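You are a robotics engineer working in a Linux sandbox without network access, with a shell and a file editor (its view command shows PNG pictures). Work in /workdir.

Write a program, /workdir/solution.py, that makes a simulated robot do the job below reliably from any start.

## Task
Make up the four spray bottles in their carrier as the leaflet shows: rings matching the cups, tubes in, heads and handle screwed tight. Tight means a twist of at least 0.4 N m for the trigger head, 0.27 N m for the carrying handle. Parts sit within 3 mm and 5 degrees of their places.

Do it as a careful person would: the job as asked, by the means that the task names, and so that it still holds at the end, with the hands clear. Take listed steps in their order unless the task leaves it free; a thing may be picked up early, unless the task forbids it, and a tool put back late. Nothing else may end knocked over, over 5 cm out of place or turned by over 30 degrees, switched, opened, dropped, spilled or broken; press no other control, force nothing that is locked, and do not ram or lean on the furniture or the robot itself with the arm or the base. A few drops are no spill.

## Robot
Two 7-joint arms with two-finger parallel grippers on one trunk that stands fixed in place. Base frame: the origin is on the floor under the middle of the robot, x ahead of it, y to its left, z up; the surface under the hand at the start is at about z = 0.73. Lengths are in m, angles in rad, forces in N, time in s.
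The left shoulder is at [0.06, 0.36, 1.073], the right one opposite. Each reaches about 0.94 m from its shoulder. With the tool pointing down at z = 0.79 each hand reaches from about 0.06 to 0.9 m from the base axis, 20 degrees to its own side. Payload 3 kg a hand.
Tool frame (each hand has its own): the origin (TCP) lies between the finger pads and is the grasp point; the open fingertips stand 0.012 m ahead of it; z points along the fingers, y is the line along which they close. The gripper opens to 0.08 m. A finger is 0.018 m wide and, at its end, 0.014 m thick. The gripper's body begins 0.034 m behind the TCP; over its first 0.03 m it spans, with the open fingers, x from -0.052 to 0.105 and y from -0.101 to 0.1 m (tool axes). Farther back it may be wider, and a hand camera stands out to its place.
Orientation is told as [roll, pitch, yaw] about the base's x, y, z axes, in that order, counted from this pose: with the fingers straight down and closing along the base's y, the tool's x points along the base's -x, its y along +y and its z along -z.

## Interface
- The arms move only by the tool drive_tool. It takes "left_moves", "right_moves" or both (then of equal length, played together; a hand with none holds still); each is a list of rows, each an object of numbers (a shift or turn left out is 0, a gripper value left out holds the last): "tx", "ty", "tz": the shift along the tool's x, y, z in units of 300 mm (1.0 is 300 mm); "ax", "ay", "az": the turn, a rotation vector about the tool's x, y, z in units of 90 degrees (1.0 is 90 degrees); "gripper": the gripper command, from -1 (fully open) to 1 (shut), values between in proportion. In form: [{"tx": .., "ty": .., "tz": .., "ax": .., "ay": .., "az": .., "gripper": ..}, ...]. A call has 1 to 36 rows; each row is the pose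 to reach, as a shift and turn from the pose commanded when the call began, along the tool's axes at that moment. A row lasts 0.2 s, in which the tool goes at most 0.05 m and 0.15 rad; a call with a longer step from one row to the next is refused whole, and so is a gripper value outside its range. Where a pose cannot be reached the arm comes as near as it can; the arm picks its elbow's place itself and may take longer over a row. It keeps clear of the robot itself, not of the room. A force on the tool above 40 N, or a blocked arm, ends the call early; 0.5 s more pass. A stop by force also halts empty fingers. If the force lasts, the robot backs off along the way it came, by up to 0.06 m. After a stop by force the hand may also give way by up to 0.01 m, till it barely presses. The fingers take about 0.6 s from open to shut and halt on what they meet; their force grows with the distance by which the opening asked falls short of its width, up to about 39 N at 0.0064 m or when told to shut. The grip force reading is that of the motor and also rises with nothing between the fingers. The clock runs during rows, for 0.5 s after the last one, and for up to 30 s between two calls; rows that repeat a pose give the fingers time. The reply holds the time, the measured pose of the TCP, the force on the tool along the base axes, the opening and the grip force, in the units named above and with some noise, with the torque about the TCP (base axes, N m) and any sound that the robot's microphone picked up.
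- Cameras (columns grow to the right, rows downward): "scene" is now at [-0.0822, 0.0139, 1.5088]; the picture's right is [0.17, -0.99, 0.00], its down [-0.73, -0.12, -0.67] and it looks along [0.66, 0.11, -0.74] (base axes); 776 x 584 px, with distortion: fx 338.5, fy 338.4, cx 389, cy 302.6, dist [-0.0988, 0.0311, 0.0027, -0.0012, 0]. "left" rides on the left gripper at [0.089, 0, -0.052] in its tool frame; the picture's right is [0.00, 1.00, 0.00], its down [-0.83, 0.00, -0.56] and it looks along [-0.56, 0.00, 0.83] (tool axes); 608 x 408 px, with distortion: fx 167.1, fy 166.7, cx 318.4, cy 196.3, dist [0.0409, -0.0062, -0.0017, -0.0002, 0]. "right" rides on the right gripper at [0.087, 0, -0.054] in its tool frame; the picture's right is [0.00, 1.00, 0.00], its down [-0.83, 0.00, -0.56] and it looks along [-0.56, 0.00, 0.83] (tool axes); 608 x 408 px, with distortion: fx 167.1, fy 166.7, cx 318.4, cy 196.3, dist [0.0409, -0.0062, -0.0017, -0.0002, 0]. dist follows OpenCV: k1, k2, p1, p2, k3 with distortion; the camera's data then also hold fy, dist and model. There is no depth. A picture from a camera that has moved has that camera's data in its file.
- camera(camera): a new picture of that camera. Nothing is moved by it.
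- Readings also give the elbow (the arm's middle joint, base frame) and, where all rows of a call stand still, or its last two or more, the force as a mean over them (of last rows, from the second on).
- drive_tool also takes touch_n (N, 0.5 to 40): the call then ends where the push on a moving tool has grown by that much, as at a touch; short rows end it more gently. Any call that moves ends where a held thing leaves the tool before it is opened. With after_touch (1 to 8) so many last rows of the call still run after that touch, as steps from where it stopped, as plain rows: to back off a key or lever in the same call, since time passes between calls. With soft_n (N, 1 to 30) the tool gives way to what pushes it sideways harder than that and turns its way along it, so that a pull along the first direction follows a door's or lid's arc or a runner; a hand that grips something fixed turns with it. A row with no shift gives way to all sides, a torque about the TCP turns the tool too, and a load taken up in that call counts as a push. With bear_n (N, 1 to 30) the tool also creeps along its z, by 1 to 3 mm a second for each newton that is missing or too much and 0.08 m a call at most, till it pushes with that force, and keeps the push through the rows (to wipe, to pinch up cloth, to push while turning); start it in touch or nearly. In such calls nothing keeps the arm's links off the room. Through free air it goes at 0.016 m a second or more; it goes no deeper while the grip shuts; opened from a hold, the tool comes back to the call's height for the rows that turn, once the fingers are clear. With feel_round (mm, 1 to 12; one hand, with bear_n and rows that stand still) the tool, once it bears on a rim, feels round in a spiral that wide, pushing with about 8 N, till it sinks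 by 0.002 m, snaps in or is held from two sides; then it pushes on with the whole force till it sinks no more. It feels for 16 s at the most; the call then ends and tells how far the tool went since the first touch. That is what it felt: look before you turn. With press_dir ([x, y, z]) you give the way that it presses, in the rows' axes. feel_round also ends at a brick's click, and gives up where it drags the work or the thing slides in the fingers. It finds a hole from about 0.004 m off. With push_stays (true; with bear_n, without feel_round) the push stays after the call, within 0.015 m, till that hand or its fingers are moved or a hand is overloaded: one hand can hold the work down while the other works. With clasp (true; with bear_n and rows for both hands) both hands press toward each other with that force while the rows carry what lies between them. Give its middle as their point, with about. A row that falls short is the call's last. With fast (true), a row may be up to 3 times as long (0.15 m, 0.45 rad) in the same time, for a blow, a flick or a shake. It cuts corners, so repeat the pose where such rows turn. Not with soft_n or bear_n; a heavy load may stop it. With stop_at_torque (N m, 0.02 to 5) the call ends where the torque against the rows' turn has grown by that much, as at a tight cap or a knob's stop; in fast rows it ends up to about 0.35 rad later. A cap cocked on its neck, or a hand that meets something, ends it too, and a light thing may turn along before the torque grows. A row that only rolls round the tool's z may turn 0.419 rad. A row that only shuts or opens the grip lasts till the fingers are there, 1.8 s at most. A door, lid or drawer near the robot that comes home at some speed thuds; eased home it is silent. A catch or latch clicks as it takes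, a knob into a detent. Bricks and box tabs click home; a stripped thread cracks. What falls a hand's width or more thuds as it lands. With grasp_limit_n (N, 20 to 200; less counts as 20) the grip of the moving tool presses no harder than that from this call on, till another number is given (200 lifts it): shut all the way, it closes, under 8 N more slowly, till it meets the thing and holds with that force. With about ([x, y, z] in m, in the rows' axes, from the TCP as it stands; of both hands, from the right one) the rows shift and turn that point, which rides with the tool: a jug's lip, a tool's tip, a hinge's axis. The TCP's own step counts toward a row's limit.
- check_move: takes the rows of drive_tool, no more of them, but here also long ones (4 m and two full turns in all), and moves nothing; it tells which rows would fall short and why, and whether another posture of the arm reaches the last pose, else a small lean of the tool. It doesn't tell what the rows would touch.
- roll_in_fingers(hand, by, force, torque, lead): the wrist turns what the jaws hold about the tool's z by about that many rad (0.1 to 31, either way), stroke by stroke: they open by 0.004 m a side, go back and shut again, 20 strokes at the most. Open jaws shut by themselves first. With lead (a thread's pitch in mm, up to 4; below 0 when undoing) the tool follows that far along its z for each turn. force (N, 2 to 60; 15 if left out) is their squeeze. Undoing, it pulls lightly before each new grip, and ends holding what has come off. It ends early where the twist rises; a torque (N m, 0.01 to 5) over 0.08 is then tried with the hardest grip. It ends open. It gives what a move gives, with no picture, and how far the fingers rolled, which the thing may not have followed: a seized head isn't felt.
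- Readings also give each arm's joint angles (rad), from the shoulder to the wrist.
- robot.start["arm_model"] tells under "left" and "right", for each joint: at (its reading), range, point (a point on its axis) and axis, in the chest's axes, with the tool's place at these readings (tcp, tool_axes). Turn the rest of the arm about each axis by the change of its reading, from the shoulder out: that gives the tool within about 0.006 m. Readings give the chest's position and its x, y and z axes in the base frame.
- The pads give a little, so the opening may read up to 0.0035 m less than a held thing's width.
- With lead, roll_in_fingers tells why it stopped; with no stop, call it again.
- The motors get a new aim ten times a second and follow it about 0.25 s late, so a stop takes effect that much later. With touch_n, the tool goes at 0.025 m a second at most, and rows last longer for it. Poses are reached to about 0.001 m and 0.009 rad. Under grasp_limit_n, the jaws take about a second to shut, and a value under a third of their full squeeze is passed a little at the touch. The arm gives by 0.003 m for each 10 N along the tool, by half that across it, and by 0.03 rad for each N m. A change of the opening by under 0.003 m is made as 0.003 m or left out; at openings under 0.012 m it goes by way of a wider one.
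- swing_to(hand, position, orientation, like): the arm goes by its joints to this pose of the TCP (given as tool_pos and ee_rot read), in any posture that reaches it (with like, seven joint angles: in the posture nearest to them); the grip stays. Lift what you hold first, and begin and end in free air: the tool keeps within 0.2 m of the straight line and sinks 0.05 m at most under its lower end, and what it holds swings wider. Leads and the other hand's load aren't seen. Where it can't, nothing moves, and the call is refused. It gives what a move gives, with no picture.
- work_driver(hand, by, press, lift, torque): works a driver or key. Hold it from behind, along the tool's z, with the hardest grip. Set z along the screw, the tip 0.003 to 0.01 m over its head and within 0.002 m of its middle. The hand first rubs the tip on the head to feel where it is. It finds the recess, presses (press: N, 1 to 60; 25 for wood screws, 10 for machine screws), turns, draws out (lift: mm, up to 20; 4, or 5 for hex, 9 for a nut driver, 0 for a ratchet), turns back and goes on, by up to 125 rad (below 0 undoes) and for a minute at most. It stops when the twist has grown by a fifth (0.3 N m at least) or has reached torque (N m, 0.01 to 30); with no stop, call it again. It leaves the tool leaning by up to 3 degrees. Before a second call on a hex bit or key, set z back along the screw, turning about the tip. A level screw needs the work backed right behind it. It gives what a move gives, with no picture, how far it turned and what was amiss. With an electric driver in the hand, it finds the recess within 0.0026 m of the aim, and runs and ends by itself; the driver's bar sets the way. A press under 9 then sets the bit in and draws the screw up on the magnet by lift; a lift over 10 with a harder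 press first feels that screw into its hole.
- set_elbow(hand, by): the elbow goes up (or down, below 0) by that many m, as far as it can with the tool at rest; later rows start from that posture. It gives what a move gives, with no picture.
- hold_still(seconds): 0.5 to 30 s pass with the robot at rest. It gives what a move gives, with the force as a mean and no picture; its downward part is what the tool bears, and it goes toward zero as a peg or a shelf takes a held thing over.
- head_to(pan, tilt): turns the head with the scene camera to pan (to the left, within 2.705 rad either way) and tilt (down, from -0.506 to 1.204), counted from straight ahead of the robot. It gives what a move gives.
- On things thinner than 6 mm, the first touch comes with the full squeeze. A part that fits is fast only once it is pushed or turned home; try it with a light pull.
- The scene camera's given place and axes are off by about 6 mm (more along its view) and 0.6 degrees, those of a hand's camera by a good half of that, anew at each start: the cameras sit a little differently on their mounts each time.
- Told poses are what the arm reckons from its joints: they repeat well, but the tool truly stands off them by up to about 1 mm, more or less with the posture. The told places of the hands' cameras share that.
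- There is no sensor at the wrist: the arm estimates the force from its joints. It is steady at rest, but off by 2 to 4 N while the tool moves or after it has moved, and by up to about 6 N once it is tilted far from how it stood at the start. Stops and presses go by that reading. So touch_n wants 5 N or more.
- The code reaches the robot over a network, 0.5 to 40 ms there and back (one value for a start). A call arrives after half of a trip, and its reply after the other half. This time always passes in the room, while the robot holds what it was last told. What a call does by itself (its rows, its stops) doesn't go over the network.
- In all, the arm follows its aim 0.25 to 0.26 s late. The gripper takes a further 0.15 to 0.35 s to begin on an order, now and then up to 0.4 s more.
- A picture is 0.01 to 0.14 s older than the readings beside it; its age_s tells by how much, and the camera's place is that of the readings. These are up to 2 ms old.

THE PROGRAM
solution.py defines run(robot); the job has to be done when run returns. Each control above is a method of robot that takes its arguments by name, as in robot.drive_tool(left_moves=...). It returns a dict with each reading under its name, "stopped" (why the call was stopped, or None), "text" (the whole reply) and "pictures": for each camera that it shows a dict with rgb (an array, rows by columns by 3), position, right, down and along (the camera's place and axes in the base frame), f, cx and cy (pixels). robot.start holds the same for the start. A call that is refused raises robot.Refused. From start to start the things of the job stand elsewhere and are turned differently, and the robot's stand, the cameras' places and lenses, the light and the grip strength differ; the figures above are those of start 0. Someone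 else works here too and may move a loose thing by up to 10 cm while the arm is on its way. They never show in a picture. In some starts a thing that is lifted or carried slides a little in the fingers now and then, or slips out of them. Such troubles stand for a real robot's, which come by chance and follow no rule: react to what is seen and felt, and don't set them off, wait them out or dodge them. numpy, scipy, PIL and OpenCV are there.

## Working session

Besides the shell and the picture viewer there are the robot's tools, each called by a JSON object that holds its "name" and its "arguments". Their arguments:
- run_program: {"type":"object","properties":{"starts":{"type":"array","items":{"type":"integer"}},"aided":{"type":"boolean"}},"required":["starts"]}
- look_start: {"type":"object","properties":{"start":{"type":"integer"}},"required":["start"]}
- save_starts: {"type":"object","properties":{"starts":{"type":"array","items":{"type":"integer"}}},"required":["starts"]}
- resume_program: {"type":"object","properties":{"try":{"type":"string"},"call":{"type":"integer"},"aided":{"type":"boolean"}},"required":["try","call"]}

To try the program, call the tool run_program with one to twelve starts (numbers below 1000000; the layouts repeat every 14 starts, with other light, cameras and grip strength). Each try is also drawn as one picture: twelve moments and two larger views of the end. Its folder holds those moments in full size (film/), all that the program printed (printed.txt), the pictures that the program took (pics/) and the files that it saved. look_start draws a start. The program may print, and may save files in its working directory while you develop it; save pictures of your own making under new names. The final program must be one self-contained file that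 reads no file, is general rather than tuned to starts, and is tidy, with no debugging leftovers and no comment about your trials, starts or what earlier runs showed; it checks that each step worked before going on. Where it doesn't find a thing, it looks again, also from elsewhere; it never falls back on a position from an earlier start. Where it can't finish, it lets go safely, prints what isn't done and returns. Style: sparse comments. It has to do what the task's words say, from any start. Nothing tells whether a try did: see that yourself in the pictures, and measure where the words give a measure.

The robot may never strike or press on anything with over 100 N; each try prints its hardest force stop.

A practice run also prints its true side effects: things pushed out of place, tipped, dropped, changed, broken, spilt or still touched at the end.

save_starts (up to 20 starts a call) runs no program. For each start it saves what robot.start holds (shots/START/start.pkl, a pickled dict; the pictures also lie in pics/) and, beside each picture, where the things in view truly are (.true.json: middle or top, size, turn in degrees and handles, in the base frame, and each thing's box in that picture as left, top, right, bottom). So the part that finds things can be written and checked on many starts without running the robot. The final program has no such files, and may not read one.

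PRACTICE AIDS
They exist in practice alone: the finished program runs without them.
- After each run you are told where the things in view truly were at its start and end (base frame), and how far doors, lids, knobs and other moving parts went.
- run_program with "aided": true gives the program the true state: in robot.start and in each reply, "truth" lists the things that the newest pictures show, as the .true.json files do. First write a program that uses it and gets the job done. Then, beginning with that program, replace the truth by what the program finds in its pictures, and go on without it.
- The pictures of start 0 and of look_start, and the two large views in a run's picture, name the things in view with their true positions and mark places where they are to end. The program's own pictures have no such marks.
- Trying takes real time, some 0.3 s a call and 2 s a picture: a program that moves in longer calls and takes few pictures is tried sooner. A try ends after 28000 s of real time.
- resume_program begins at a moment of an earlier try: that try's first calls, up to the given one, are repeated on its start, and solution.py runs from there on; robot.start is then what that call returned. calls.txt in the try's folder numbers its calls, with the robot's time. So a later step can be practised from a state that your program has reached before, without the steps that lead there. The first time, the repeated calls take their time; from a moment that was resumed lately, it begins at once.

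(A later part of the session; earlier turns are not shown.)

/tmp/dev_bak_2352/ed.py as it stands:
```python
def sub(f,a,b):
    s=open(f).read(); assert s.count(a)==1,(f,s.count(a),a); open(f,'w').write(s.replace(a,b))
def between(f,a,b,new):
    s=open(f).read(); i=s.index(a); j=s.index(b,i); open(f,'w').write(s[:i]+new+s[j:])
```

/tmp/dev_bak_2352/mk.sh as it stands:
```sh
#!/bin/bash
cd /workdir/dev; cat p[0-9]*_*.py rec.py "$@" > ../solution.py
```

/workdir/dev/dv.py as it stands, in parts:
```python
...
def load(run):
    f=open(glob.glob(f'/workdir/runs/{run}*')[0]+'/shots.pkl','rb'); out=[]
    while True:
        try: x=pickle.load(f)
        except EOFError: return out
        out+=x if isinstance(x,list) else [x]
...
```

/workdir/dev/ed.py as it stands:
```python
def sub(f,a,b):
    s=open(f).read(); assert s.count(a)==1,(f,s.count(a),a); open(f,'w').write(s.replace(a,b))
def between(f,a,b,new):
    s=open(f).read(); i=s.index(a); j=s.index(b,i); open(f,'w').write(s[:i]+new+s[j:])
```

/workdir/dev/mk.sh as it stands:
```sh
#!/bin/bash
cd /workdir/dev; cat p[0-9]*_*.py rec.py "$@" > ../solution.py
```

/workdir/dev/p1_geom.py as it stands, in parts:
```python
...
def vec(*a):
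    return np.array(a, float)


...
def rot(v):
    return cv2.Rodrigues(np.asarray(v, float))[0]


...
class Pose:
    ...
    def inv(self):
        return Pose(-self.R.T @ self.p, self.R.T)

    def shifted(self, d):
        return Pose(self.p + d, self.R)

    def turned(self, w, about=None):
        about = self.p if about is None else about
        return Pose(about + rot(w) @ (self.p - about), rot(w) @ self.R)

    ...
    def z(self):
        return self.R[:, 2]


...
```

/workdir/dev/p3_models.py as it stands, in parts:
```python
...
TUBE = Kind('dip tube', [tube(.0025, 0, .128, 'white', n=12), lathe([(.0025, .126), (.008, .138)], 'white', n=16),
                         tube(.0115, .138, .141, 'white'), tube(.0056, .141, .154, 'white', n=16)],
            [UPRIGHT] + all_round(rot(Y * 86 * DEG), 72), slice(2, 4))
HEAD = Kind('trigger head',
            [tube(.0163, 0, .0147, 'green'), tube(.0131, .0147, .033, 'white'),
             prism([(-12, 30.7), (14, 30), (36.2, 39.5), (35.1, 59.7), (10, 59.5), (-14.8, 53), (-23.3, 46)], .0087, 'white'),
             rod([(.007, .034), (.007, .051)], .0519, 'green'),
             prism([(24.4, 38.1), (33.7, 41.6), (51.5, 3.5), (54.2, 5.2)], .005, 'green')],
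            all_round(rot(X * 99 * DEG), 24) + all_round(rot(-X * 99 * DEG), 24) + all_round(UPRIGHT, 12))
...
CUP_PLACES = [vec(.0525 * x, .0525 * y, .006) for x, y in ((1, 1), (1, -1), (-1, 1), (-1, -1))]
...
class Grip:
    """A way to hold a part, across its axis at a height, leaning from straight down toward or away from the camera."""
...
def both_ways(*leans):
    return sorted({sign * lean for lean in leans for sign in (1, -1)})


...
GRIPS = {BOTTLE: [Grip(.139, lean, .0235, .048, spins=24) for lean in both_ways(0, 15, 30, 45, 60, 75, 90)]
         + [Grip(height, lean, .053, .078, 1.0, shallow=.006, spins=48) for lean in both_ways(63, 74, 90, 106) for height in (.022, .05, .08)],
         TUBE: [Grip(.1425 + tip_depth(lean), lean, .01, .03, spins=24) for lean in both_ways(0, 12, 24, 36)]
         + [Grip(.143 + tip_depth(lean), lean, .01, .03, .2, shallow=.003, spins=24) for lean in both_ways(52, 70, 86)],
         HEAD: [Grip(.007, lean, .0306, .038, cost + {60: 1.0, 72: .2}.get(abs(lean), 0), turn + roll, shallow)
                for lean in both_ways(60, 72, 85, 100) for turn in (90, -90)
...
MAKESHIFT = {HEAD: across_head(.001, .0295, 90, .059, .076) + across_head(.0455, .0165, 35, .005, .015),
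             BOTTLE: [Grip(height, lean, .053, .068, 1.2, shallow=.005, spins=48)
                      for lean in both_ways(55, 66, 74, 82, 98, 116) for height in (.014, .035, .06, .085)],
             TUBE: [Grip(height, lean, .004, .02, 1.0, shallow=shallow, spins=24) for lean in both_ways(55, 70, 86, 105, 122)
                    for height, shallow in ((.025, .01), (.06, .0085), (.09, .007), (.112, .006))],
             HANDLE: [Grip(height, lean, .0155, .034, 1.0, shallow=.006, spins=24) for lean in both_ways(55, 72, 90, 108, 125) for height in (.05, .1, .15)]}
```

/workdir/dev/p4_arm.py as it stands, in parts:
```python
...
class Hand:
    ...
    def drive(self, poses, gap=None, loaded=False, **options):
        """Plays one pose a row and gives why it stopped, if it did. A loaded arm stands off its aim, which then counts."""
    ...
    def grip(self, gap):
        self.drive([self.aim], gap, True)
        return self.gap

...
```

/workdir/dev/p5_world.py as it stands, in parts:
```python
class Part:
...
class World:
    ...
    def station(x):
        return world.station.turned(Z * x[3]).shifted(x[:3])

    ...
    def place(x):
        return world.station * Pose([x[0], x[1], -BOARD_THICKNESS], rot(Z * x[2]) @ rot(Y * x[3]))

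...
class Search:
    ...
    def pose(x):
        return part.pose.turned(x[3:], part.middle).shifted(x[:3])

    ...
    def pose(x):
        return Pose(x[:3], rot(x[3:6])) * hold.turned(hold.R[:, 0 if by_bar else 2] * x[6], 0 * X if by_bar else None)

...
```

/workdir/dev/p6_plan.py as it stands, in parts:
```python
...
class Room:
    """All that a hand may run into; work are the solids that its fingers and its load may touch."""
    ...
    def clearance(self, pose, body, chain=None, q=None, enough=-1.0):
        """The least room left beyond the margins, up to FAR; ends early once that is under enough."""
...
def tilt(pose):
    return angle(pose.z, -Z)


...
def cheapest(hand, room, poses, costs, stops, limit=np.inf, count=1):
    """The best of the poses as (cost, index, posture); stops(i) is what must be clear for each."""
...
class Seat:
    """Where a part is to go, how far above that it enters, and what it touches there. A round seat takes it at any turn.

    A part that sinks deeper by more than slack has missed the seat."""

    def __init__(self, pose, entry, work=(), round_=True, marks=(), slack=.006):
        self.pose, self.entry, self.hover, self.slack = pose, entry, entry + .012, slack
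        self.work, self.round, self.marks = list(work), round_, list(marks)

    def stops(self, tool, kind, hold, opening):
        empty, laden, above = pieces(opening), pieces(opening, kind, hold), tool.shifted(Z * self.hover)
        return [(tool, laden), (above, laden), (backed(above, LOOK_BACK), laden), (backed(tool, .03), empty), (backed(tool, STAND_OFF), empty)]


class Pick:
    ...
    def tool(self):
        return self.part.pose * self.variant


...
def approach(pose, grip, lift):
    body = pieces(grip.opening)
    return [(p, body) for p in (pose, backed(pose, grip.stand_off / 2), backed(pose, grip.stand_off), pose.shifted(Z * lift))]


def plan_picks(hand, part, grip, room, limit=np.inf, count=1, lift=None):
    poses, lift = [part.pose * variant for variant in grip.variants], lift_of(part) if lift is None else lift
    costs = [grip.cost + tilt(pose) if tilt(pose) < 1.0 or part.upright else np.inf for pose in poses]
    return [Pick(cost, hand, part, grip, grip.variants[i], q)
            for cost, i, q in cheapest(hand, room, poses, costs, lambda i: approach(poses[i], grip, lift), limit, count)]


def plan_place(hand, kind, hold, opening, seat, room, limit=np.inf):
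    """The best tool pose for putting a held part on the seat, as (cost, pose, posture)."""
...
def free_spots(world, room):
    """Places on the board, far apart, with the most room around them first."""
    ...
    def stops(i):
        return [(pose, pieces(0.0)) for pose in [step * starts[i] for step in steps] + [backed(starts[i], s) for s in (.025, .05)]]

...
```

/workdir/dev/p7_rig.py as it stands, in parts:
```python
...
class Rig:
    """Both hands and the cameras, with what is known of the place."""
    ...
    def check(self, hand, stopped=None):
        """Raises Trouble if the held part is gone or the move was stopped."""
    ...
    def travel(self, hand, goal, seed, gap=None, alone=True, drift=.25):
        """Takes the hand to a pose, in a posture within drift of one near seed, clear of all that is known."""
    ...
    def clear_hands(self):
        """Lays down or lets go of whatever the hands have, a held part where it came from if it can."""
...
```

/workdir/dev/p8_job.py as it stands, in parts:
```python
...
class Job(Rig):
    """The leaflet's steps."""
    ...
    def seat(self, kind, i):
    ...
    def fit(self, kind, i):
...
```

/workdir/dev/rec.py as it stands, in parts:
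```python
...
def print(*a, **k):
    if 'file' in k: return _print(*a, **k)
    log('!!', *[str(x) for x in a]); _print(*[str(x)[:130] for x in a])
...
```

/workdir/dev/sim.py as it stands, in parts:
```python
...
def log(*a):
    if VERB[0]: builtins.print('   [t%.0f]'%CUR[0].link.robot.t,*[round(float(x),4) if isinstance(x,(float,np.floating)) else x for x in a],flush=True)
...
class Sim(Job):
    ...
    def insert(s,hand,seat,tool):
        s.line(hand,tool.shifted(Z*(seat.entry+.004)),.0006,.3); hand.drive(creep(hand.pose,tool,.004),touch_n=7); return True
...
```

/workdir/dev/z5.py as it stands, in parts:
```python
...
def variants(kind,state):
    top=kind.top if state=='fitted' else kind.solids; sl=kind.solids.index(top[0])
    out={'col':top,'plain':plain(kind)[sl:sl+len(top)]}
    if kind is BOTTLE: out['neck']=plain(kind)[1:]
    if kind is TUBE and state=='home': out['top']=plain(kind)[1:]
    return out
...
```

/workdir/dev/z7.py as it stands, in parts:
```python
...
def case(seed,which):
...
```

```bash
cd /workdir/dev; cat s2.txt; cat > z8.py <<'E'
from z7 import *
for seed in eval(sys.argv[2]):
    job,kind,i,part,n=case(seed,sys.argv[1]); w=job.world; hands=job.hands
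    for k in range(3):
        builtins.print('L',n,'cup',i,w.station.inv()(part.middle).round(3),part.pose.z.round(1))
        try: job.fit(kind,i); builtins.print('ok'); break
        except Trouble as e: builtins.print('  ',e)
        here=Room(w,[part.thing]); seat=job.seat(kind,i); there=Room(w,seat.work,but=[part])
        for h in hands:
            builtins.print('   ',h.side,[(g.lean,round(float(g.pose.p[2]),2),round(p.cost,1)) for g in GRIPS[kind]+MAKESHIFT[kind] for p in plan_picks(h,part,g,here)])
        builtins.print('    spots',[tuple(map(float,w.station.inv()(s)[:2].round(2))) for s in free_spots(w,Room(w,but=[part]))])
E
(python3 z8.py t "(2,)" > s3.txt &); python3 z8.py g "(1,)"; sleep 10; cat s3.txt
```

```text
   g 1 L 6 cup 0 [0.01 0.15] [-1.  0.] it had to be pushed clear first
   g 4 L 10 cup 0 [-0.02  0.19] [-1.  -0.2] it had to be pushed clear first
L 6 cup 0 [0.009 0.154 0.011] [-1.  0.  0.]
   it had to be pushed clear first
    left [(108, 0.05, np.float64(1.5))]
    right []
    spots [(-0.15, 0.32), (0.03, 0.28), (-0.13, 0.24), (-0.07, 0.34), (-0.05, 0.26), (-0.01, 0.2)]
L 6 cup 0 [0.069 0.154 0.011] [-1.  0.  0.]
   it had to be pushed clear first
    left [(-108, 0.1, np.float64(2.6)), (-108, 0.15, np.float64(2.4)), (-90, 0.05, np.float64(2.3)), (-90, 0.1, np.float64(1.9)), (-90, 0.15, np.float64(1.7)), (-72, 0.05, np.float64(1.7)), (-72, 0.1, np.float64(1.7)), (-55, 0.05, np.float64(2.2)), (-55, 0.1, np.float64(2.2)), (72, 0.05, np.float64(1.8)), (72, 0.15, np.float64(1.8)), (90, 0.05, np.float64(2.5)), (90, 0.1, np.float64(2.0)), (90, 0.15, np.float64(1.8)), (108, 0.1, np.float64(2.7)), (108, 0.15, np.float64(2.5))]
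    right []
    spots [(-0.15, 0.32), (0.03, 0.28), (-0.13, 0.24), (-0.07, 0.34), (-0.05, 0.26), (-0.01, 0.2)]
L 6 cup 0 [-0.098  0.35   0.011] [ 1. -0.  0.]
   it had to be pushed clear first
    left [(-108, 0.1, np.float64(2.6)), (-108, 0.15, np.float64(2.4)), (-90, 0.05, np.float64(2.3)), (-90, 0.1, np.float64(1.9)), (-90, 0.15, np.float64(1.7)), (-72, 0.05, np.float64(1.7)), (-72, 0.1, np.float64(1.7)), (-55, 0.05, np.float64(2.2)), (-55, 0.1, np.float64(2.2)), (72, 0.05, np.float64(1.8)), (72, 0.15, np.float64(1.8)), (90, 0.05, np.float64(2.5)), (90, 0.1, np.float64(2.0)), (90, 0.15, np.float64(1.8)), (108, 0.1, np.float64(2.7)), (108, 0.15, np.float64(2.5))]
    right []
    spots [(-0.15, 0.32), (0.03, 0.28), (-0.13, 0.24), (-0.07, 0.34), (-0.05, 0.26), (-0.01, 0.2)]
L 11 cup 1 [ 0.038 -0.136  0.008] [-1.  -0.1  0.1]
   it had to be pushed clear first
    left []
    right [(70, 0.03, np.float64(2.2))]
    spots [(-0.15, 0.32), (-0.13, 0.22), (-0.05, 0.24), (0.03, 0.22), (-0.07, 0.32), (-0.07, -0.28)]
L 11 cup 1 [ 0.098 -0.13   0.008] [-1.  -0.1  0.1]
   it had to be pushed clear first
    left []
    right [(86, 0.09, np.float64(1.4)), (86, 0.11, np.float64(1.5))]
    spots [(-0.15, 0.32), (-0.13, 0.22), (-0.05, 0.24), (0.03, 0.22), (-0.07, 0.32), (-0.07, -0.28)]
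L 11 cup 1 [ 0.158 -0.125  0.008] [-1.  -0.1  0.1]
   the right hand finds no way
    left []
    right [(86, 0.09, np.float64(1.4)), (86, 0.11, np.float64(1.5))]
    spots [(-0.15, 0.32), (-0.13, 0.22), (-0.05, 0.24), (0.03, 0.22), (-0.07, 0.32), (-0.07, -0.28)]
```

```bash
cd /workdir/dev; pkill -f z7.py; cat > e3.py <<'E'
from ed import *
sub('p3_models.py',"[Grip(height, lean, .0155, .034, 1.0, shallow=.006, spins=24) for lean in both_ways(55, 72, 90, 108, 125) for height in (.05, .1, .15)]}","""[Grip(height, lean, .0155, .034, 1.0, turn, .0065) for lean in both_ways(55, 72, 90) for turn in (90, -90)
                      for height in (.03, .06, .09, .12, .15)]}""")
E
python3 e3.py; cat > z9.py <<'E'
from z7 import *
job,kind,i,part,n=case(2,'t'); world=w=job.world; hands=job.hands
part.pose=part.pose.shifted(w.station.R@vec(.06,.006,0)); seat=job.seat(kind,i); w.care=.4
here = Room(world, [part.thing])
room, there = Room(world, but=[part]), Room(world, seat.work, but=[part])
picks = sorted((pick for hand in hands for grip in GRIPS[kind] + MAKESHIFT.get(kind, []) for pick in plan_picks(hand, part, grip, here)), key=lambda pick: pick.cost)[:8]
fitting = {hand: [grip for grip in GRIPS[kind] if picks and grip.cost <= .2 and plan_place(hand, kind, grip.pose.inv(), grip.opening, seat, there)] for hand in hands}
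P=builtins.print
P([(p.hand.side,p.grip.lean) for p in picks],{h.side:[g.lean for g in v] for h,v in fitting.items()})
for spot in free_spots(world, room):
    rests, onward = [rest.shifted(spot) for rest in kind.rests if rest.z[2] < .7], {}
    for hand in hands:
        options = [(rest, grip, rest * variant) for rest in rests for grip in fitting[hand] for variant in grip.variants[::2] if (rest.R @ variant.z)[2] < -.94]
        poses = [pose for _, _, pose in options]
        r=cheapest(hand, room, poses, list(map(tilt, poses)), lambda i: approach(poses[i], options[i][1], .03), count=14)
        P(w.station.inv()(spot).round(2),hand.side,len(options),len(r))
        for cost, i, _ in r: onward[options[i][0]] = min(cost, onward.get(options[i][0], np.inf))
    for pick in picks:
        options = [(Seat(rest, .01, round_=False), cost, variant) for rest, cost in onward.items() for variant in pick.grip.variants]
        poses = [place.pose * variant for place, _, variant in options]
        k=np.argsort([tilt(p) for p in poses])[:3]
        P('    ',[ (round(tilt(poses[j]),2),[round(room.clearance(*s),4) for s in options[j][0].stops(poses[j],kind,options[j][2].inv(),pick.grip.opening)]) for j in k])
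E
python3 z9.py 2>&1 | sed 's/np.float64//g' | cut -c1-200 | head -30
```

```text
[('right', 70)] {'left': [-36, -24, -12, 12, 24, 36, -52, 52, 70], 'right': [-36, -24, -12, 0, 12, 24, 36, -86, -70, -52, 52, 70, 86]}
[-0.15  0.32  0.  ] left 72 14
[-0.15  0.32  0.  ] right 288 14
     [(0.28, [(-0.0006), (0.0214), 0.03, (0.0283), 0.03]), (0.28, [(-0.0006), (0.0214), 0.03, (0.0283), 0.03]), (0.28, [(-0.0006), (0.0214), 0.03, (0.0283), 0.03])]
[-0.13  0.22  0.  ] left 72 14
[-0.13  0.22  0.  ] right 288 14
     [(0.28, [(-0.0006), (0.0214), 0.03, (0.0283), 0.03]), (0.28, [(-0.0006), (0.0214), 0.03, (0.0283), 0.03]), (0.28, [(-0.0006), (0.0214), 0.03, (0.0283), 0.03])]
[-0.05  0.24  0.  ] left 72 14
[-0.05  0.24  0.  ] right 288 14
     [(0.28, [(-0.0006), (0.0214), 0.03, (0.0283), 0.03]), (0.28, [(-0.0006), (0.0214), 0.03, (0.0283), 0.03]), (0.28, [(-0.0006), (0.0214), 0.03, (0.0283), 0.03])]
[0.03 0.22 0.  ] left 72 14
[0.03 0.22 0.  ] right 288 14
     [(0.28, [(-0.0006), (0.0214), 0.03, (0.0283), 0.03]), (0.28, [(-0.0006), (0.0214), (0.0271), (0.0263), (0.0286)]), (0.28, [(-0.0006), (0.0214), 0.03, (0.0283), 0.03])]
[-0.07  0.32  0.  ] left 72 14
[-0.07  0.32  0.  ] right 288 14
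     [(0.28, [(-0.0006), (0.0214), (0.0224), (0.0223), (0.0169)]), (0.28, [(-0.0006), (0.0186), (0.027), (0.0263), 0.03]), (0.28, [(-0.0006), (0.0214), 0.03, (0.0283), 0.03])]
[-0.07 -0.28  0.  ] left 72 3
[-0.07 -0.28  0.  ] right 288 14
     [(0.28, [(-0.0006), (0.0138), 0.03, (0.0194), 0.03]), (0.28, [(-0.0006), (0.0173), 0.03, (0.0242), 0.03]), (0.28, [(-0.0006), (0.0143), 0.03, (0.0213), 0.03])]
```

```bash
cd /workdir/dev; cat > e3.py <<'E'
from ed import *
sub('p6_plan.py',"        return [(tool, laden), (above, laden)","        tool = tool if self.round else tool.shifted(Z * .004)\n        return [(tool, laden), (above, laden)")
sub('p6_plan.py',"A round seat takes it at any turn.\n\n    A part that","A round seat takes it at any turn;\n    others are places to lay it down, where it may sink the last bit by itself. A part that")
sub('z7.py',"""            try: job.fit(kind,i)
            except Trouble as e:
                if 'pushed' not in str(e): raise
                shifts+=1; job.fit(kind,i)
""","""            for k in range(4):
                try: job.fit(kind,i); break
                except Trouble as e:
                    if 'no hand' in str(e) or k==3: raise
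                    job.clear_hands(); shifts+=1
""")
E
python3 e3.py; grep -n "class Seat" -A6 p6_plan.py; (timeout 500 python3 z7.py g "range(24)" > s2.txt 2>&1 &) ; timeout 550 python3 z7.py t "range(24)"; cat s2.txt
```

```text
228:class Seat:
229-    """Where a part is to go, how far above that it enters, and what it touches there. A round seat takes it at any turn;
230-    others are places to lay it down, where it may sink the last bit by itself. A part that sinks deeper by more than slack has missed the seat."""
231-
232-    def __init__(self, pose, entry, work=(), round_=True, marks=(), slack=.006):
233-        self.pose, self.entry, self.hover, self.slack = pose, entry, entry + .012, slack
234-        self.work, self.round, self.marks = list(work), round_, list(marks)
   t 0 L 12 cup 2 [ 0.   -0.13] [1.  0.1] no hand can take one
   t 1 L 6 cup 2 [ 0.05 -0.28] [0. 1.] no hand can take one
   t 3 L 11 cup 0 [ 0.15 -0.31] [-0.2 -1. ] no hand can take one
   t 7 L 13 cup 2 [ 0.03 -0.16] [0.8 0.6] no hand can take one
   t 9 L 5 cup 3 [ 0.03 -0.15] [0.9 0.5] no hand can take one
   t 16 L 8 cup 2 [ 0.07 -0.17] [-0.7 -0.7] no hand can take one
t 18 of 24 pushes 10 392s
g 24 of 24 pushes 1 121s
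```

```bash
cd /workdir/dev; cat > xforce.py <<'E'
_follow=Rig.follow; SEEN={}; RNG=np.random.default_rng(int(time.time()*1e3)%100000+os.getpid())
def _f(self,hand,steps,gap):
    if hand.load and TAG[0] in ('fit dip tube 0','fit dip tube 2','fit trigger head 1','fit handle 0') and TAG[0] not in SEEN and TAG[0][4:-2]==hand.load.kind.name:
        SEEN[TAG[0]]=0
        if TAG[0]=='fit dip tube 2':
            goal=Pose(self.world.station([-.08,.26,.17]),hand.pose.R); Rig.follow=_follow
            if hand.side=='right' and goal.p[1]>.15: goal.p[1]=.15; goal.p[0]-=.05
            try: self.travel(hand,goal,hand.joints); hand.drive([goal,goal.turned(X*.1),goal.turned(X*.2)])
            finally: Rig.follow=_f
        else: _follow(self,hand,steps[:max(2,int(len(steps)*RNG.uniform(.15,.7)))],gap)
        log('FORCED',self.world.station.inv()(hand.pose.p))
        hand.grip(hand.taken.grip.width+(.03 if hand.load.kind is HEAD else .016)); hand.grip(0); self.check(hand)
    return _follow(self,hand,steps,gap)
Rig.follow=_f
_fit=Job.fit
def fit_(self,kind,i):
    if TAG[0] in SEEN:
        SEEN[TAG[0]]+=1
        if SEEN[TAG[0]]>4:
            print('SKIPPED',TAG[0]); p=Part(kind,self.seat(kind,i).pose,'fitted'); p.done={'run_down','tighten','aim_nozzle','screw_handle'}
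            if kind is HEAD: p.pose.R=rot(Z*np.sign(CUP_PLACES[i][1])*np.pi/2)
            self.world.parts=[q for q in self.world.parts if q.kind is not kind or q.state not in ('stray','loose') or kind is HEAD and q.state=='loose']+[p]; return
    return _fit(self,kind,i)
fit_.__name__='fit'; Job.fit=fit_
_cp=Job.choose_pick
def _choose(self,parts,seat):
    down=[p for p in parts if p.kind is TUBE and p.state!='home']
    return _cp(self,down or parts,seat)
Job.choose_pick=_choose
E
./mk.sh xforce.py; python3 -c "
import sys; sys.path.insert(0,'/workdir'); import solution"; rm -f log.txt; timeout 300 python3 sim.py 6
```

```text
L6 t1547 cpu75 worst(np.float64(0.0072), 'right', 'screw_handle handle 0') {'fit': 556, 'run_down': 286, 'tighten': 268, 'aim_nozzle': 139, 'screw_handle': 226}
```

{"name": "run_program", "arguments": {"starts": [43,46,48,52,53,54], "aided": true}}

```text
start 43: the program did not end by itself; ended at 1216 s after 712 calls; force stops 0; side effects: set bottle is still touched; set head is still touched; picture: runs/027_start43/film.png
truly, at the start (base frame, m): clear bottle middle [0.44, 0.414, 0.816], turned 85.0 degrees; red neck ring middle [0.425, 0.107, 0.747], turned -72.0 degrees; dip tube middle [0.731, -0.143, 0.818], turned -90.0 degrees; clear bottle middle [0.562, 0.35, 0.816], turned -83.0 degrees; blue neck ring middle [0.486, 0.301, 0.747], turned 41.0 degrees; dip tube middle [0.73, -0.197, 0.818], turned -90.0 degrees; clear bottle middle [0.723, 0.197, 0.816], turned 59.0 degrees; yellow neck ring middle [0.547, 0.458, 0.747], turned 74.0 degrees; dip tube middle [0.729, -0.251, 0.818], turned -90.0 degrees; clear bottle middle [0.739, 0.379, 0.816], turned -169.0 degrees; green neck ring middle [0.598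, 0.233, 0.747], turned 32.0 degrees; dip tube middle [0.73, -0.307, 0.818], turned -90.0 degrees; trigger head middle [0.501, -0.055, 0.754], turned -7.0 degrees; trigger head middle [0.612, -0.097, 0.754], turned -79.0 degrees; trigger head middle [0.498, -0.379, 0.75], turned 72.0 degrees; trigger head middle [0.513, -0.122, 0.754], turned -7.0 degrees
truly, at the end (base frame, m): clear bottle middle [0.691, 0.11, 0.822], turned 137.0 degrees; red neck ring middle [0.587, 0.11, 0.874], turned -56.0 degrees; dip tube middle [0.792, -0.137, 0.743], turned 56.0 degrees; clear bottle middle [0.693, 0.003, 0.822], turned -128.0 degrees; blue neck ring middle [0.69, 0.111, 0.875], turned 103.0 degrees; dip tube middle [0.587, 0.109, 0.836], turned -50.0 degrees; clear bottle middle [0.587, 0.109, 0.822], turned 57.0 degrees; yellow neck ring middle [0.588, 0.004, 0.874], turned -2.0 degrees; dip tube middle [0.692, 0.002, 0.836], turned -77.0 degrees; clear bottle middle [0.587, 0.003, 0.822], turned -135.0 degrees; green neck ring middle [0.692, 0.004, 0.874], turned 62.0 degrees; dip tube middle [0.586, 0.002, 0.836], turned -60.0 degrees; trigger head middle [0.681, 0.099, 0.915], turned 49.0 degrees; trigger head middle [0.612, -0.097, 0.754], turned -79.0 degrees; trigger head middle [0.498, -0.379, 0.75], turned 71.0 degrees; trigger head middle [0.513, -0.122, 0.754], turned -7.0 degrees
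fit: bottle at the red cup: none is to be seen
fit: dip tube at the blue cup: the dip tube slipped out of the fingers
fit: dip tube at the blue cup: no hand can take one
fit: dip tube at the blue cup: no hand can take one
fit: dip tube at the blue cup: the dip tube is not where it should be
fit: dip tube at the blue cup: the fingers did not close on the dip tube as expected
SKIPPED fit dip tube 0
fit: dip tube at the red cup: the dip tube slipped out of the fingers
fit: dip tube at the red cup: the dip tube lies otherwise than it seemed
fit: dip tube at the yellow cup: the dip tube is not where it should be

start 46: the program ran to its end; ended at 2513 s after 1310 calls; force stops 0; side effects: none; picture: runs/027_start46/film.png
truly, at the start (base frame, m): clear bottle middle [0.486, 0.31, 0.816], turned -176.0 degrees; red neck ring middle [0.472, 0.21, 0.747], turned -177.0 degrees; dip tube middle [0.731, -0.193, 0.818], turned -90.0 degrees; clear bottle middle [0.583, 0.365, 0.816], turned 179.0 degrees; blue neck ring middle [0.462, 0.061, 0.747], turned 156.0 degrees; dip tube middle [0.73, -0.247, 0.818], turned -90.0 degrees; clear bottle middle [0.678, 0.236, 0.816], turned 32.0 degrees; yellow neck ring middle [0.495, 0.424, 0.747], turned -54.0 degrees; dip tube middle [0.729, -0.302, 0.818], turned -90.0 degrees; clear bottle middle [0.789, 0.362, 0.805], turned -55.0 degrees; green neck ring middle [0.606, 0.462, 0.736], turned -3.0 degrees; dip tube middle [0.73, -0.358, 0.818], turned -90.0 degrees; trigger head middle [0.423, -0.092, 0.752], turned -61.0 degrees; trigger head middle [0.499, -0.307, 0.754], turned -47.0 degrees; trigger head middle [0.602, -0.164, 0.754], turned -62.0 degrees; trigger head middle [0.644, -0.429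, 0.75], turned 95.0 degrees
truly, at the end (base frame, m): clear bottle middle [0.692, 0.057, 0.822], turned 107.0 degrees; red neck ring middle [0.586, 0.056, 0.874], turned 119.0 degrees; dip tube middle [0.692, -0.046, 0.836], turned -173.0 degrees; clear bottle middle [0.586, -0.045, 0.822], turned -69.0 degrees; blue neck ring middle [0.693, 0.058, 0.874], turned 112.0 degrees; dip tube middle [0.705, -0.15, 0.748], turned 154.0 degrees; clear bottle middle [0.692, -0.047, 0.822], turned -65.0 degrees; yellow neck ring middle [0.585, -0.046, 0.874], turned 69.0 degrees; dip tube middle [0.587, 0.057, 0.836], turned -153.0 degrees; clear bottle middle [0.587, 0.056, 0.822], turned -147.0 degrees; green neck ring middle [0.692, -0.047, 0.874], turned -70.0 degrees; dip tube middle [0.586, -0.046, 0.836], turned 90.0 degrees; trigger head middle [0.692, 0.073, 0.915], turned -90.0 degrees; trigger head middle [0.692, -0.062, 0.915], turned 90.0 degrees; trigger head middle [0.587, 0.072, 0.915], turned -91.0 degrees; trigger head middle [0.586, -0.061, 0.915], turned 90.0 degrees
fit: dip tube at the blue cup: the dip tube slipped out of the fingers
fit: dip tube at the blue cup: it had to be pushed clear first
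fit: dip tube at the blue cup: no hand can take one
fit: dip tube at the blue cup: no hand can take one
fit: dip tube at the blue cup: no hand can take one
SKIPPED fit dip tube 0
fit: dip tube at the red cup: the dip tube slipped out of the fingers
fit: trigger head at the green cup: the trigger head slipped out of the fingers
fit: trigger head at the red cup: the fingers met something on their way to the trigger head
fit: handle: the handle slipped out of the fingers
done

start 48: the program ran to its end; ended at 2296 s after 1227 calls; force stops 0; side effects: none; picture: runs/027_start48/film.png
truly, at the start (base frame, m): clear bottle middle [0.521, 0.597, 0.757], turned 177.0 degrees; red neck ring middle [0.38, 0.413, 0.747], turned -47.0 degrees; dip tube middle [0.681, -0.143, 0.818], turned -90.0 degrees; clear bottle middle [0.55, 0.383, 0.816], turned -74.0 degrees; blue neck ring middle [0.465, 0.394, 0.747], turned -40.0 degrees; dip tube middle [0.68, -0.197, 0.818], turned -90.0 degrees; clear bottle middle [0.663, 0.216, 0.816], turned 136.0 degrees; yellow neck ring middle [0.425, 0.124, 0.747], turned -163.0 degrees; dip tube middle [0.68, -0.253, 0.818], turned -90.0 degrees; clear bottle middle [0.675, 0.376, 0.816], turned -104.0 degrees; green neck ring middle [0.435, 0.048, 0.747], turned 93.0 degrees; dip tube middle [0.68, -0.307, 0.818], turned -90.0 degrees; trigger head middle [0.598, -0.289, 0.755], turned 57.0 degrees; trigger head middle [0.512, -0.345, 0.754], turned 96.0 degrees; trigger head middle [0.614, -0.395, 0.75], turned 48.0 degrees; trigger head middle [0.407, -0.207, 0.754], turned 97.0 degrees
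truly, at the end (base frame, m): clear bottle middle [0.536, 0.107, 0.822], turned -54.0 degrees; red neck ring middle [0.536, 0.107, 0.874], turned 171.0 degrees; dip tube middle [0.538, 0.002, 0.836], turned -108.0 degrees; clear bottle middle [0.64, 0.107, 0.822], turned -169.0 degrees; blue neck ring middle [0.64, 0.107, 0.874], turned -133.0 degrees; dip tube middle [0.536, 0.108, 0.836], turned -151.0 degrees; clear bottle middle [0.642, 0.003, 0.822], turned 17.0 degrees; yellow neck ring middle [0.537, 0.002, 0.874], turned 114.0 degrees; dip tube middle [0.64, 0.106, 0.836], turned -83.0 degrees; clear bottle middle [0.537, 0.002, 0.822], turned 52.0 degrees; green neck ring middle [0.643, 0.003, 0.874], turned 25.0 degrees; dip tube middle [0.642, 0.004, 0.836], turned -175.0 degrees; trigger head middle [0.536, 0.123, 0.915], turned -90.0 degrees; trigger head middle [0.641, -0.012, 0.915], turned 86.0 degrees; trigger head middle [0.537, -0.013, 0.915], turned 89.0 degrees; trigger head middle [0.64, 0.122, 0.915], turned -90.0 degrees
fit: bottle at the green cup: the bottle slipped out of the fingers
fit: dip tube at the blue cup: the dip tube slipped out of the fingers
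fit: dip tube at the blue cup: it had to be pushed clear first
fit: dip tube at the red cup: the dip tube slipped out of the fingers
fit: dip tube at the red cup: the dip tube lies otherwise than it seemed
fit: dip tube at the red cup: the dip tube lies otherwise than it seemed
fit: dip tube at the yellow cup: the dip tube is not where it should be
fit: trigger head at the green cup: the trigger head slipped out of the fingers
fit: handle: the handle slipped out of the fingers
done

start 52: the program ran to its end; ended at 2227 s after 1168 calls; force stops 0; side effects: none; picture: runs/027_start52/film.png
truly, at the start (base frame, m): clear bottle middle [0.6, 0.497, 0.757], turned 0.0 degrees; red neck ring middle [0.612, 0.308, 0.747], turned 178.0 degrees; dip tube middle [0.731, -0.243, 0.818], turned -90.0 degrees; clear bottle middle [0.43, 0.299, 0.816], turned -152.0 degrees; blue neck ring middle [0.589, 0.183, 0.747], turned -141.0 degrees; dip tube middle [0.73, -0.297, 0.818], turned -90.0 degrees; clear bottle middle [0.675, 0.16, 0.816], turned -90.0 degrees; yellow neck ring middle [0.505, 0.398, 0.743], turned 114.0 degrees; dip tube middle [0.729, -0.351, 0.818], turned -90.0 degrees; clear bottle middle [0.788, 0.336, 0.805], turned -89.0 degrees; green neck ring middle [0.471, -0.028, 0.747], turned -103.0 degrees; dip tube middle [0.73, -0.408, 0.818], turned -90.0 degrees; trigger head middle [0.584, -0.499, 0.749], turned -124.0 degrees; trigger head middle [0.548, -0.348, 0.754], turned -132.0 degrees; trigger head middle [0.431, -0.1, 0.754], turned -163.0 degrees; trigger head middle [0.48, -0.187, 0.754], turned 67.0 degrees
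truly, at the end (base frame, m): clear bottle middle [0.587, 0.007, 0.822], turned 34.0 degrees; red neck ring middle [0.587, 0.006, 0.874], turned 125.0 degrees; dip tube middle [0.693, 0.006, 0.836], turned 54.0 degrees; clear bottle middle [0.693, 0.006, 0.822], turned 136.0 degrees; blue neck ring middle [0.693, 0.006, 0.874], turned 107.0 degrees; dip tube middle [0.693, -0.1, 0.836], turned 45.0 degrees; clear bottle middle [0.692, -0.1, 0.822], turned -3.0 degrees; yellow neck ring middle [0.587, -0.096, 0.874], turned 75.0 degrees; dip tube middle [0.589, -0.096, 0.836], turned -100.0 degrees; clear bottle middle [0.588, -0.096, 0.822], turned -110.0 degrees; green neck ring middle [0.692, -0.1, 0.874], turned 43.0 degrees; dip tube middle [0.586, 0.007, 0.836], turned 111.0 degrees; trigger head middle [0.587, 0.022, 0.915], turned -90.0 degrees; trigger head middle [0.588, -0.111, 0.915], turned 89.0 degrees; trigger head middle [0.693, 0.021, 0.915], turned -90.0 degrees; trigger head middle [0.692, -0.115, 0.915], turned 90.0 degrees
fit: dip tube at the blue cup: the dip tube slipped out of the fingers
fit: dip tube at the blue cup: the dip tube lies otherwise than it seemed
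fit: dip tube at the blue cup: the dip tube lies otherwise than it seemed
fit: dip tube at the blue cup: the fingers did not close on the dip tube as expected
fit: dip tube at the red cup: the dip tube slipped out of the fingers
fit: trigger head at the green cup: the trigger head slipped out of the fingers
fit: handle: the handle slipped out of the fingers
done

start 53: the program ran to its end; ended at 2167 s after 1139 calls; force stops 0; side effects: none; picture: runs/027_start53/film.png
truly, at the start (base frame, m): clear bottle middle [0.508, 0.155, 0.816], turned -76.0 degrees; red neck ring middle [0.637, 0.255, 0.747], turned -110.0 degrees; dip tube middle [0.731, -0.243, 0.818], turned -90.0 degrees; clear bottle middle [0.506, 0.49, 0.757], turned -176.0 degrees; blue neck ring middle [0.429, -0.134, 0.747], turned 104.0 degrees; dip tube middle [0.73, -0.297, 0.818], turned -90.0 degrees; clear bottle middle [0.686, 0.137, 0.816], turned 57.0 degrees; yellow neck ring middle [0.494, 0.239, 0.747], turned 92.0 degrees; dip tube middle [0.729, -0.351, 0.818], turned -90.0 degrees; clear bottle middle [0.71, 0.245, 0.816], turned -90.0 degrees; green neck ring middle [0.415, 0.214, 0.745], turned 87.0 degrees; dip tube middle [0.73, -0.408, 0.818], turned -90.0 degrees; trigger head middle [0.626, -0.42, 0.756], turned -88.0 degrees; trigger head middle [0.457, -0.252, 0.754], turned -21.0 degrees; trigger head middle [0.664, -0.237, 0.754], turned 101.0 degrees; trigger head middle [0.464, -0.375, 0.754], turned 35.0 degrees
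truly, at the end (base frame, m): clear bottle middle [0.692, 0.009, 0.822], turned -112.0 degrees; red neck ring middle [0.589, 0.008, 0.874], turned 75.0 degrees; dip tube middle [0.692, 0.008, 0.836], turned 56.0 degrees; clear bottle middle [0.588, 0.009, 0.822], turned 45.0 degrees; blue neck ring middle [0.693, 0.008, 0.874], turned 106.0 degrees; dip tube middle [0.691, -0.1, 0.836], turned -147.0 degrees; clear bottle middle [0.691, -0.1, 0.822], turned -26.0 degrees; yellow neck ring middle [0.586, -0.094, 0.874], turned 179.0 degrees; dip tube middle [0.589, 0.009, 0.836], turned 139.0 degrees; clear bottle middle [0.587, -0.095, 0.822], turned -97.0 degrees; green neck ring middle [0.692, -0.1, 0.874], turned -129.0 degrees; dip tube middle [0.586, -0.094, 0.836], turned 64.0 degrees; trigger head middle [0.588, 0.024, 0.915], turned -90.0 degrees; trigger head middle [0.692, 0.024, 0.915], turned -91.0 degrees; trigger head middle [0.691, -0.115, 0.915], turned 89.0 degrees; trigger head middle [0.587, -0.11, 0.915], turned 90.0 degrees
fit: dip tube at the blue cup: the dip tube slipped out of the fingers
fit: dip tube at the blue cup: no hand can take one
fit: dip tube at the blue cup: the dip tube lies otherwise than it seemed
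fit: dip tube at the blue cup: the fingers did not close on the dip tube as expected
fit: dip tube at the red cup: the dip tube slipped out of the fingers
fit: trigger head at the green cup: the trigger head slipped out of the fingers
fit: handle: the handle slipped out of the fingers
done

start 54: the program ran to its end; ended at 2316 s after 1190 calls; force stops 0; side effects: none; picture: runs/027_start54/film.png
truly, at the start (base frame, m): clear bottle middle [0.547, 0.271, 0.816], turned 140.0 degrees; red neck ring middle [0.421, 0.252, 0.747], turned -170.0 degrees; dip tube middle [0.681, -0.293, 0.818], turned -90.0 degrees; clear bottle middle [0.373, 0.426, 0.757], turned 1.0 degrees; blue neck ring middle [0.366, -0.028, 0.746], turned 76.0 degrees; dip tube middle [0.68, -0.347, 0.818], turned -90.0 degrees; clear bottle middle [0.66, 0.09, 0.816], turned -90.0 degrees; yellow neck ring middle [0.359, 0.175, 0.744], turned 30.0 degrees; dip tube middle [0.68, -0.402, 0.818], turned -90.0 degrees; clear bottle middle [0.804, 0.174, 0.757], turned -95.0 degrees; green neck ring middle [0.439, -0.001, 0.747], turned 138.0 degrees; dip tube middle [0.68, -0.458, 0.818], turned -90.0 degrees; trigger head middle [0.399, -0.166, 0.754], turned 135.0 degrees; trigger head middle [0.552, -0.489, 0.754], turned -44.0 degrees; trigger head middle [0.573, -0.284, 0.755], turned 112.0 degrees; trigger head middle [0.396, -0.299, 0.754], turned -9.0 degrees
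truly, at the end (base frame, m): clear bottle middle [0.643, -0.042, 0.822], turned 125.0 degrees; red neck ring middle [0.536, -0.042, 0.874], turned 60.0 degrees; dip tube middle [0.703, -0.263, 0.744], turned 16.0 degrees; clear bottle middle [0.536, -0.145, 0.822], turned -127.0 degrees; blue neck ring middle [0.643, -0.042, 0.874], turned 91.0 degrees; dip tube middle [0.642, -0.148, 0.836], turned -141.0 degrees; clear bottle middle [0.642, -0.148, 0.822], turned -171.0 degrees; yellow neck ring middle [0.536, -0.144, 0.874], turned 49.0 degrees; dip tube middle [0.536, -0.042, 0.836], turned 114.0 degrees; clear bottle middle [0.537, -0.042, 0.822], turned 108.0 degrees; green neck ring middle [0.641, -0.148, 0.874], turned 117.0 degrees; dip tube middle [0.536, -0.144, 0.836], turned -71.0 degrees; trigger head middle [0.643, -0.026, 0.915], turned -91.0 degrees; trigger head middle [0.641, -0.163, 0.915], turned 89.0 degrees; trigger head middle [0.536, -0.16, 0.915], turned 90.0 degrees; trigger head middle [0.537, -0.026, 0.915], turned -91.0 degrees
fit: dip tube at the blue cup: the dip tube slipped out of the fingers
fit: dip tube at the blue cup: the fingers did not close on the dip tube as expected
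fit: dip tube at the blue cup: no hand can take one
fit: dip tube at the blue cup: no hand can take one
fit: dip tube at the blue cup: the dip tube is not where it should be
SKIPPED fit dip tube 0
fit: dip tube at the red cup: the dip tube slipped out of the fingers
fit: trigger head at the green cup: the trigger head slipped out of the fingers
fit: handle: the handle slipped out of the fingers
fit: handle: the fingers met something on their way to the handle
done
```

```bash
cd /workdir/dev; ls ../runs/027_start43; tail -12 ../runs/027_start43/log.txt | cut -c1-220; tail -4 ../runs/027_start43/calls.txt | cut -c1-300; tail -5 ../runs/027_start43/printed.txt
```

```text
calls.txt
film
film.png
log.txt
pics
printed.txt
shots.pkl
solution.py
states.pkl
[690 p157 t1178] arrived [ 0.007  1.047  0.047  1.194  0.993  1.604 -2.327] [ 0.037   1.0495 -0.      1.1876  1.0257  1.6232 -2.3307]
[692 p157 t1182] at grip bottle [-0.0002  0.0004  0.0001] None
[693 p157 t1183] gap 0.0531 0.053
[693 p157 t1183] route 0 29 []
[695 p157 t1187] arrived [ 0.436  0.714  0.25   1.299 -0.089  0.956 -0.396] [ 0.6132  0.7005 -0.      1.2945  0.1087  0.9594 -0.4951]
[696 p158 t1187] confirm trigger head [0.6846 0.0977 0.9164] [-0.001   0.003   0.0012] [ 0.0351 -0.3192 -0.0985] 0.5747
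[696 p158 t1187] room 0.0088 [ 0.436  0.714  0.25   1.299 -0.089  0.956 -0.396] [ 0.6235  0.8063  0.0002  1.2678  0.1111  0.8791 -0.486 ]
[699 p158 t1191] at grip trigger head [-0.0004  0.0001  0.0004] None
[700 p158 t1192] gap 0.0174 0.0177
[703 p158 t1199] twist -25.0 0.23 {'left': -0.2, 'right': 0.26}
[709 p158 t1209] twist -8.8235 -0.055 {'left': -0.04, 'right': -0.15}
[711 p158 t1211] twist -11.8235 0.77 {'left': -0.85, 'right': 0.69}
709 1209.0 s hold_still
710 1210.4 s drive_tool
711 1211.4 s hold_still
712 1216.5 s drive_tool
fit: dip tube at the blue cup: the fingers did not close on the dip tube as expected
SKIPPED fit dip tube 0
fit: dip tube at the red cup: the dip tube slipped out of the fingers
fit: dip tube at the red cup: the dip tube lies otherwise than it seemed
fit: dip tube at the yellow cup: the dip tube is not where it should be
```

View /workdir/runs/027_start43/film.png

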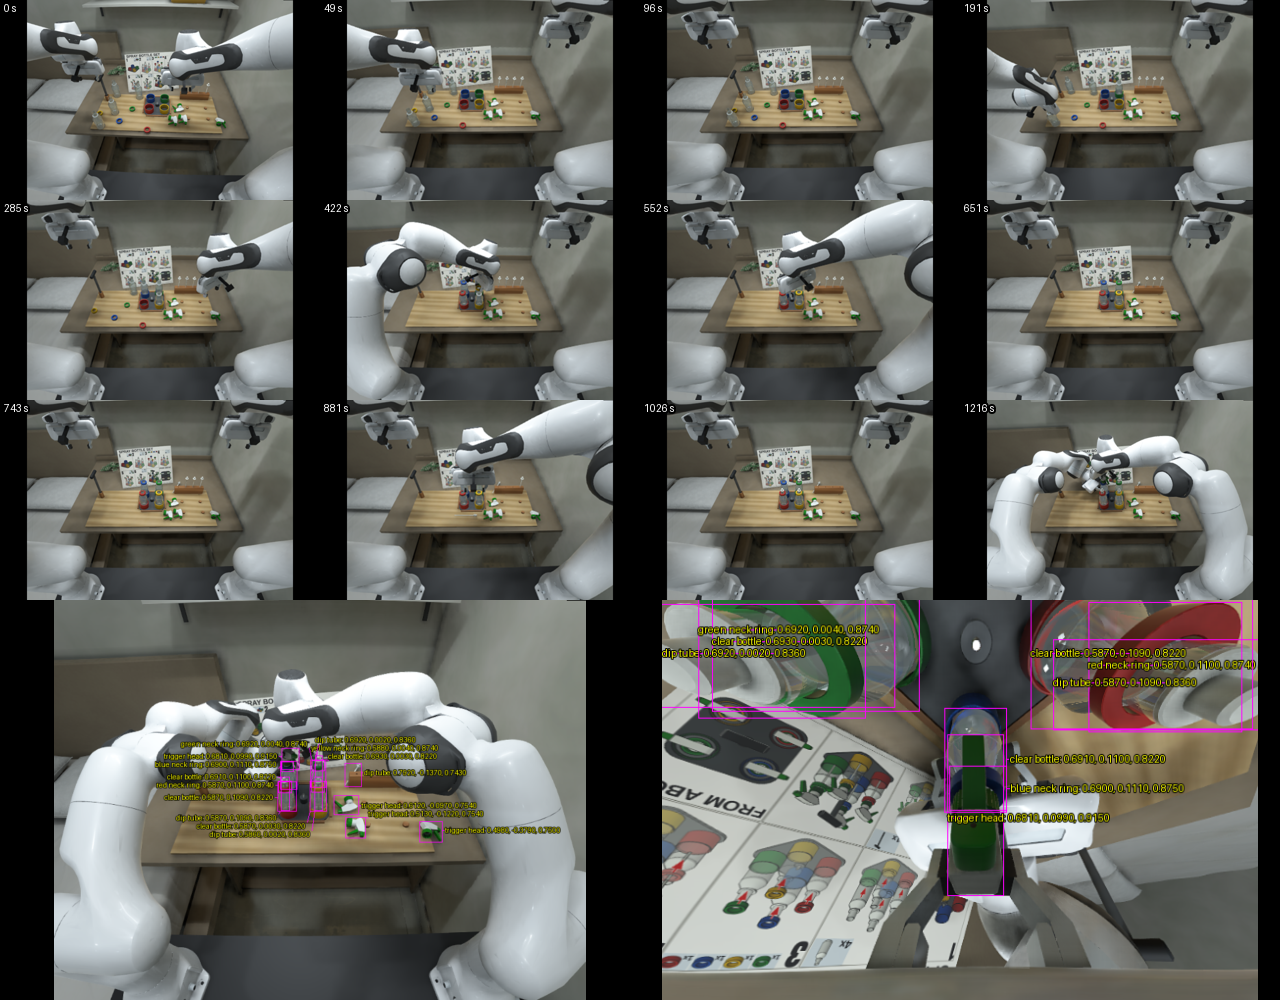

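```bash
cd /workdir/dev; tail -16 ../runs/027_start43/calls.txt | tr '\n' ';'; echo; ls -la --time-style=full-iso ../runs/027_start43 | cut -c24-100; ls -la --time-style=full-iso ../runs/027_start46/log.txt | cut -c24-100; grep "=== step" ../runs/027_start43/log.txt | tail -2; grep -h "\] twist" ../runs/025_start33/log.txt | head -8 | cut -c1-80; dmesg 2>/dev/null | tail -3; free -m; cat /sys/fs/cgroup/memory.max /sys/fs/cgroup/memory.peak /sys/fs/cgroup/memory.events 2>/dev/null; df -h /workdir /tmp | cat; du -sh /workdir/runs
```

```text
697 1188.1 s drive_tool;698 1190.2 s drive_tool;699 1191.0 s drive_tool;700 1192.1 s drive_tool;701 1193.1 s hold_still;702 1198.0 s drive_tool;703 1199.0 s hold_still;704 1200.1 s drive_tool;705 1202.5 s drive_tool;706 1204.2 s drive_tool;707 1205.2 s hold_still;708 1208.0 s drive_tool;709 1209.0 s hold_still;710 1210.4 s drive_tool;711 1211.4 s hold_still;712 1216.5 s drive_tool;

nt      4096 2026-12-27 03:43:36.733236394 +0000 .
nt      4096 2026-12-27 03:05:00.153138685 +0000 ..
nt     15633 1970-01-01 00:00:00.000000000 +0000 calls.txt
nt      4096 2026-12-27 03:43:36.609236389 +0000 film
nt   1379915 1970-01-01 00:00:00.000000000 +0000 film.png
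nt     65739 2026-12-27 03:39:23.265225703 +0000 log.txt
nt     12288 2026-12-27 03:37:47.548758315 +0000 pics
nt       615 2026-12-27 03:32:37.337208582 +0000 printed.txt
nt 128671653 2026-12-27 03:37:47.561221667 +0000 shots.pkl
nt    121000 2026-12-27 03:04:59.206167637 +0000 solution.py
nt    139293 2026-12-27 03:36:54.601219433 +0000 states.pkl
t 88865 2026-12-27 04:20:37.329330055 +0000 ../runs/027_start46/log.txt
[658 p155 t1080] === step 21 run_down trigger head 0 cpu 418 wall 1755
[676 p156 t1150] === step 22 tighten trigger head 0 cpu 419 wall 1914
[369 p64 t584] twist -10.874 0.285 {'left': -0.21, 'right': 0.36}
[371 p64 t586] twist -13.874 0.34 {'left': -0.33, 'right': 0.35}
[373 p64 t588] twist -16.874 0.365 {'left': -0.37, 'right': 0.36}
[375 p64 t590] twist -19.874 0.53 {'left': -0.43, 'right': 0.63}
[377 p64 t592] twist -22.874 0.625 {'left': -0.61, 'right': 0.64}
[379 p64 t594] twist -25.874 0.615 {'left': -0.55, 'right': 0.68}
[385 p64 t602] twist -1.0 -0.175 {'left': 0.15, 'right': -0.2}
[387 p64 t604] twist -4.0 0.505 {'left': -0.41, 'right': 0.6}
               total        used        free      shared  buff/cache   available
Mem:            3984         365        3636          13         210        3619
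Swap:              0           0           0
Filesystem      Size  Used Avail Use% Mounted on
/dev/vda        252G  5.9G   76G   8% /
/dev/vda        252G  5.9G   76G   8% /
4.3G	/workdir/runs
```

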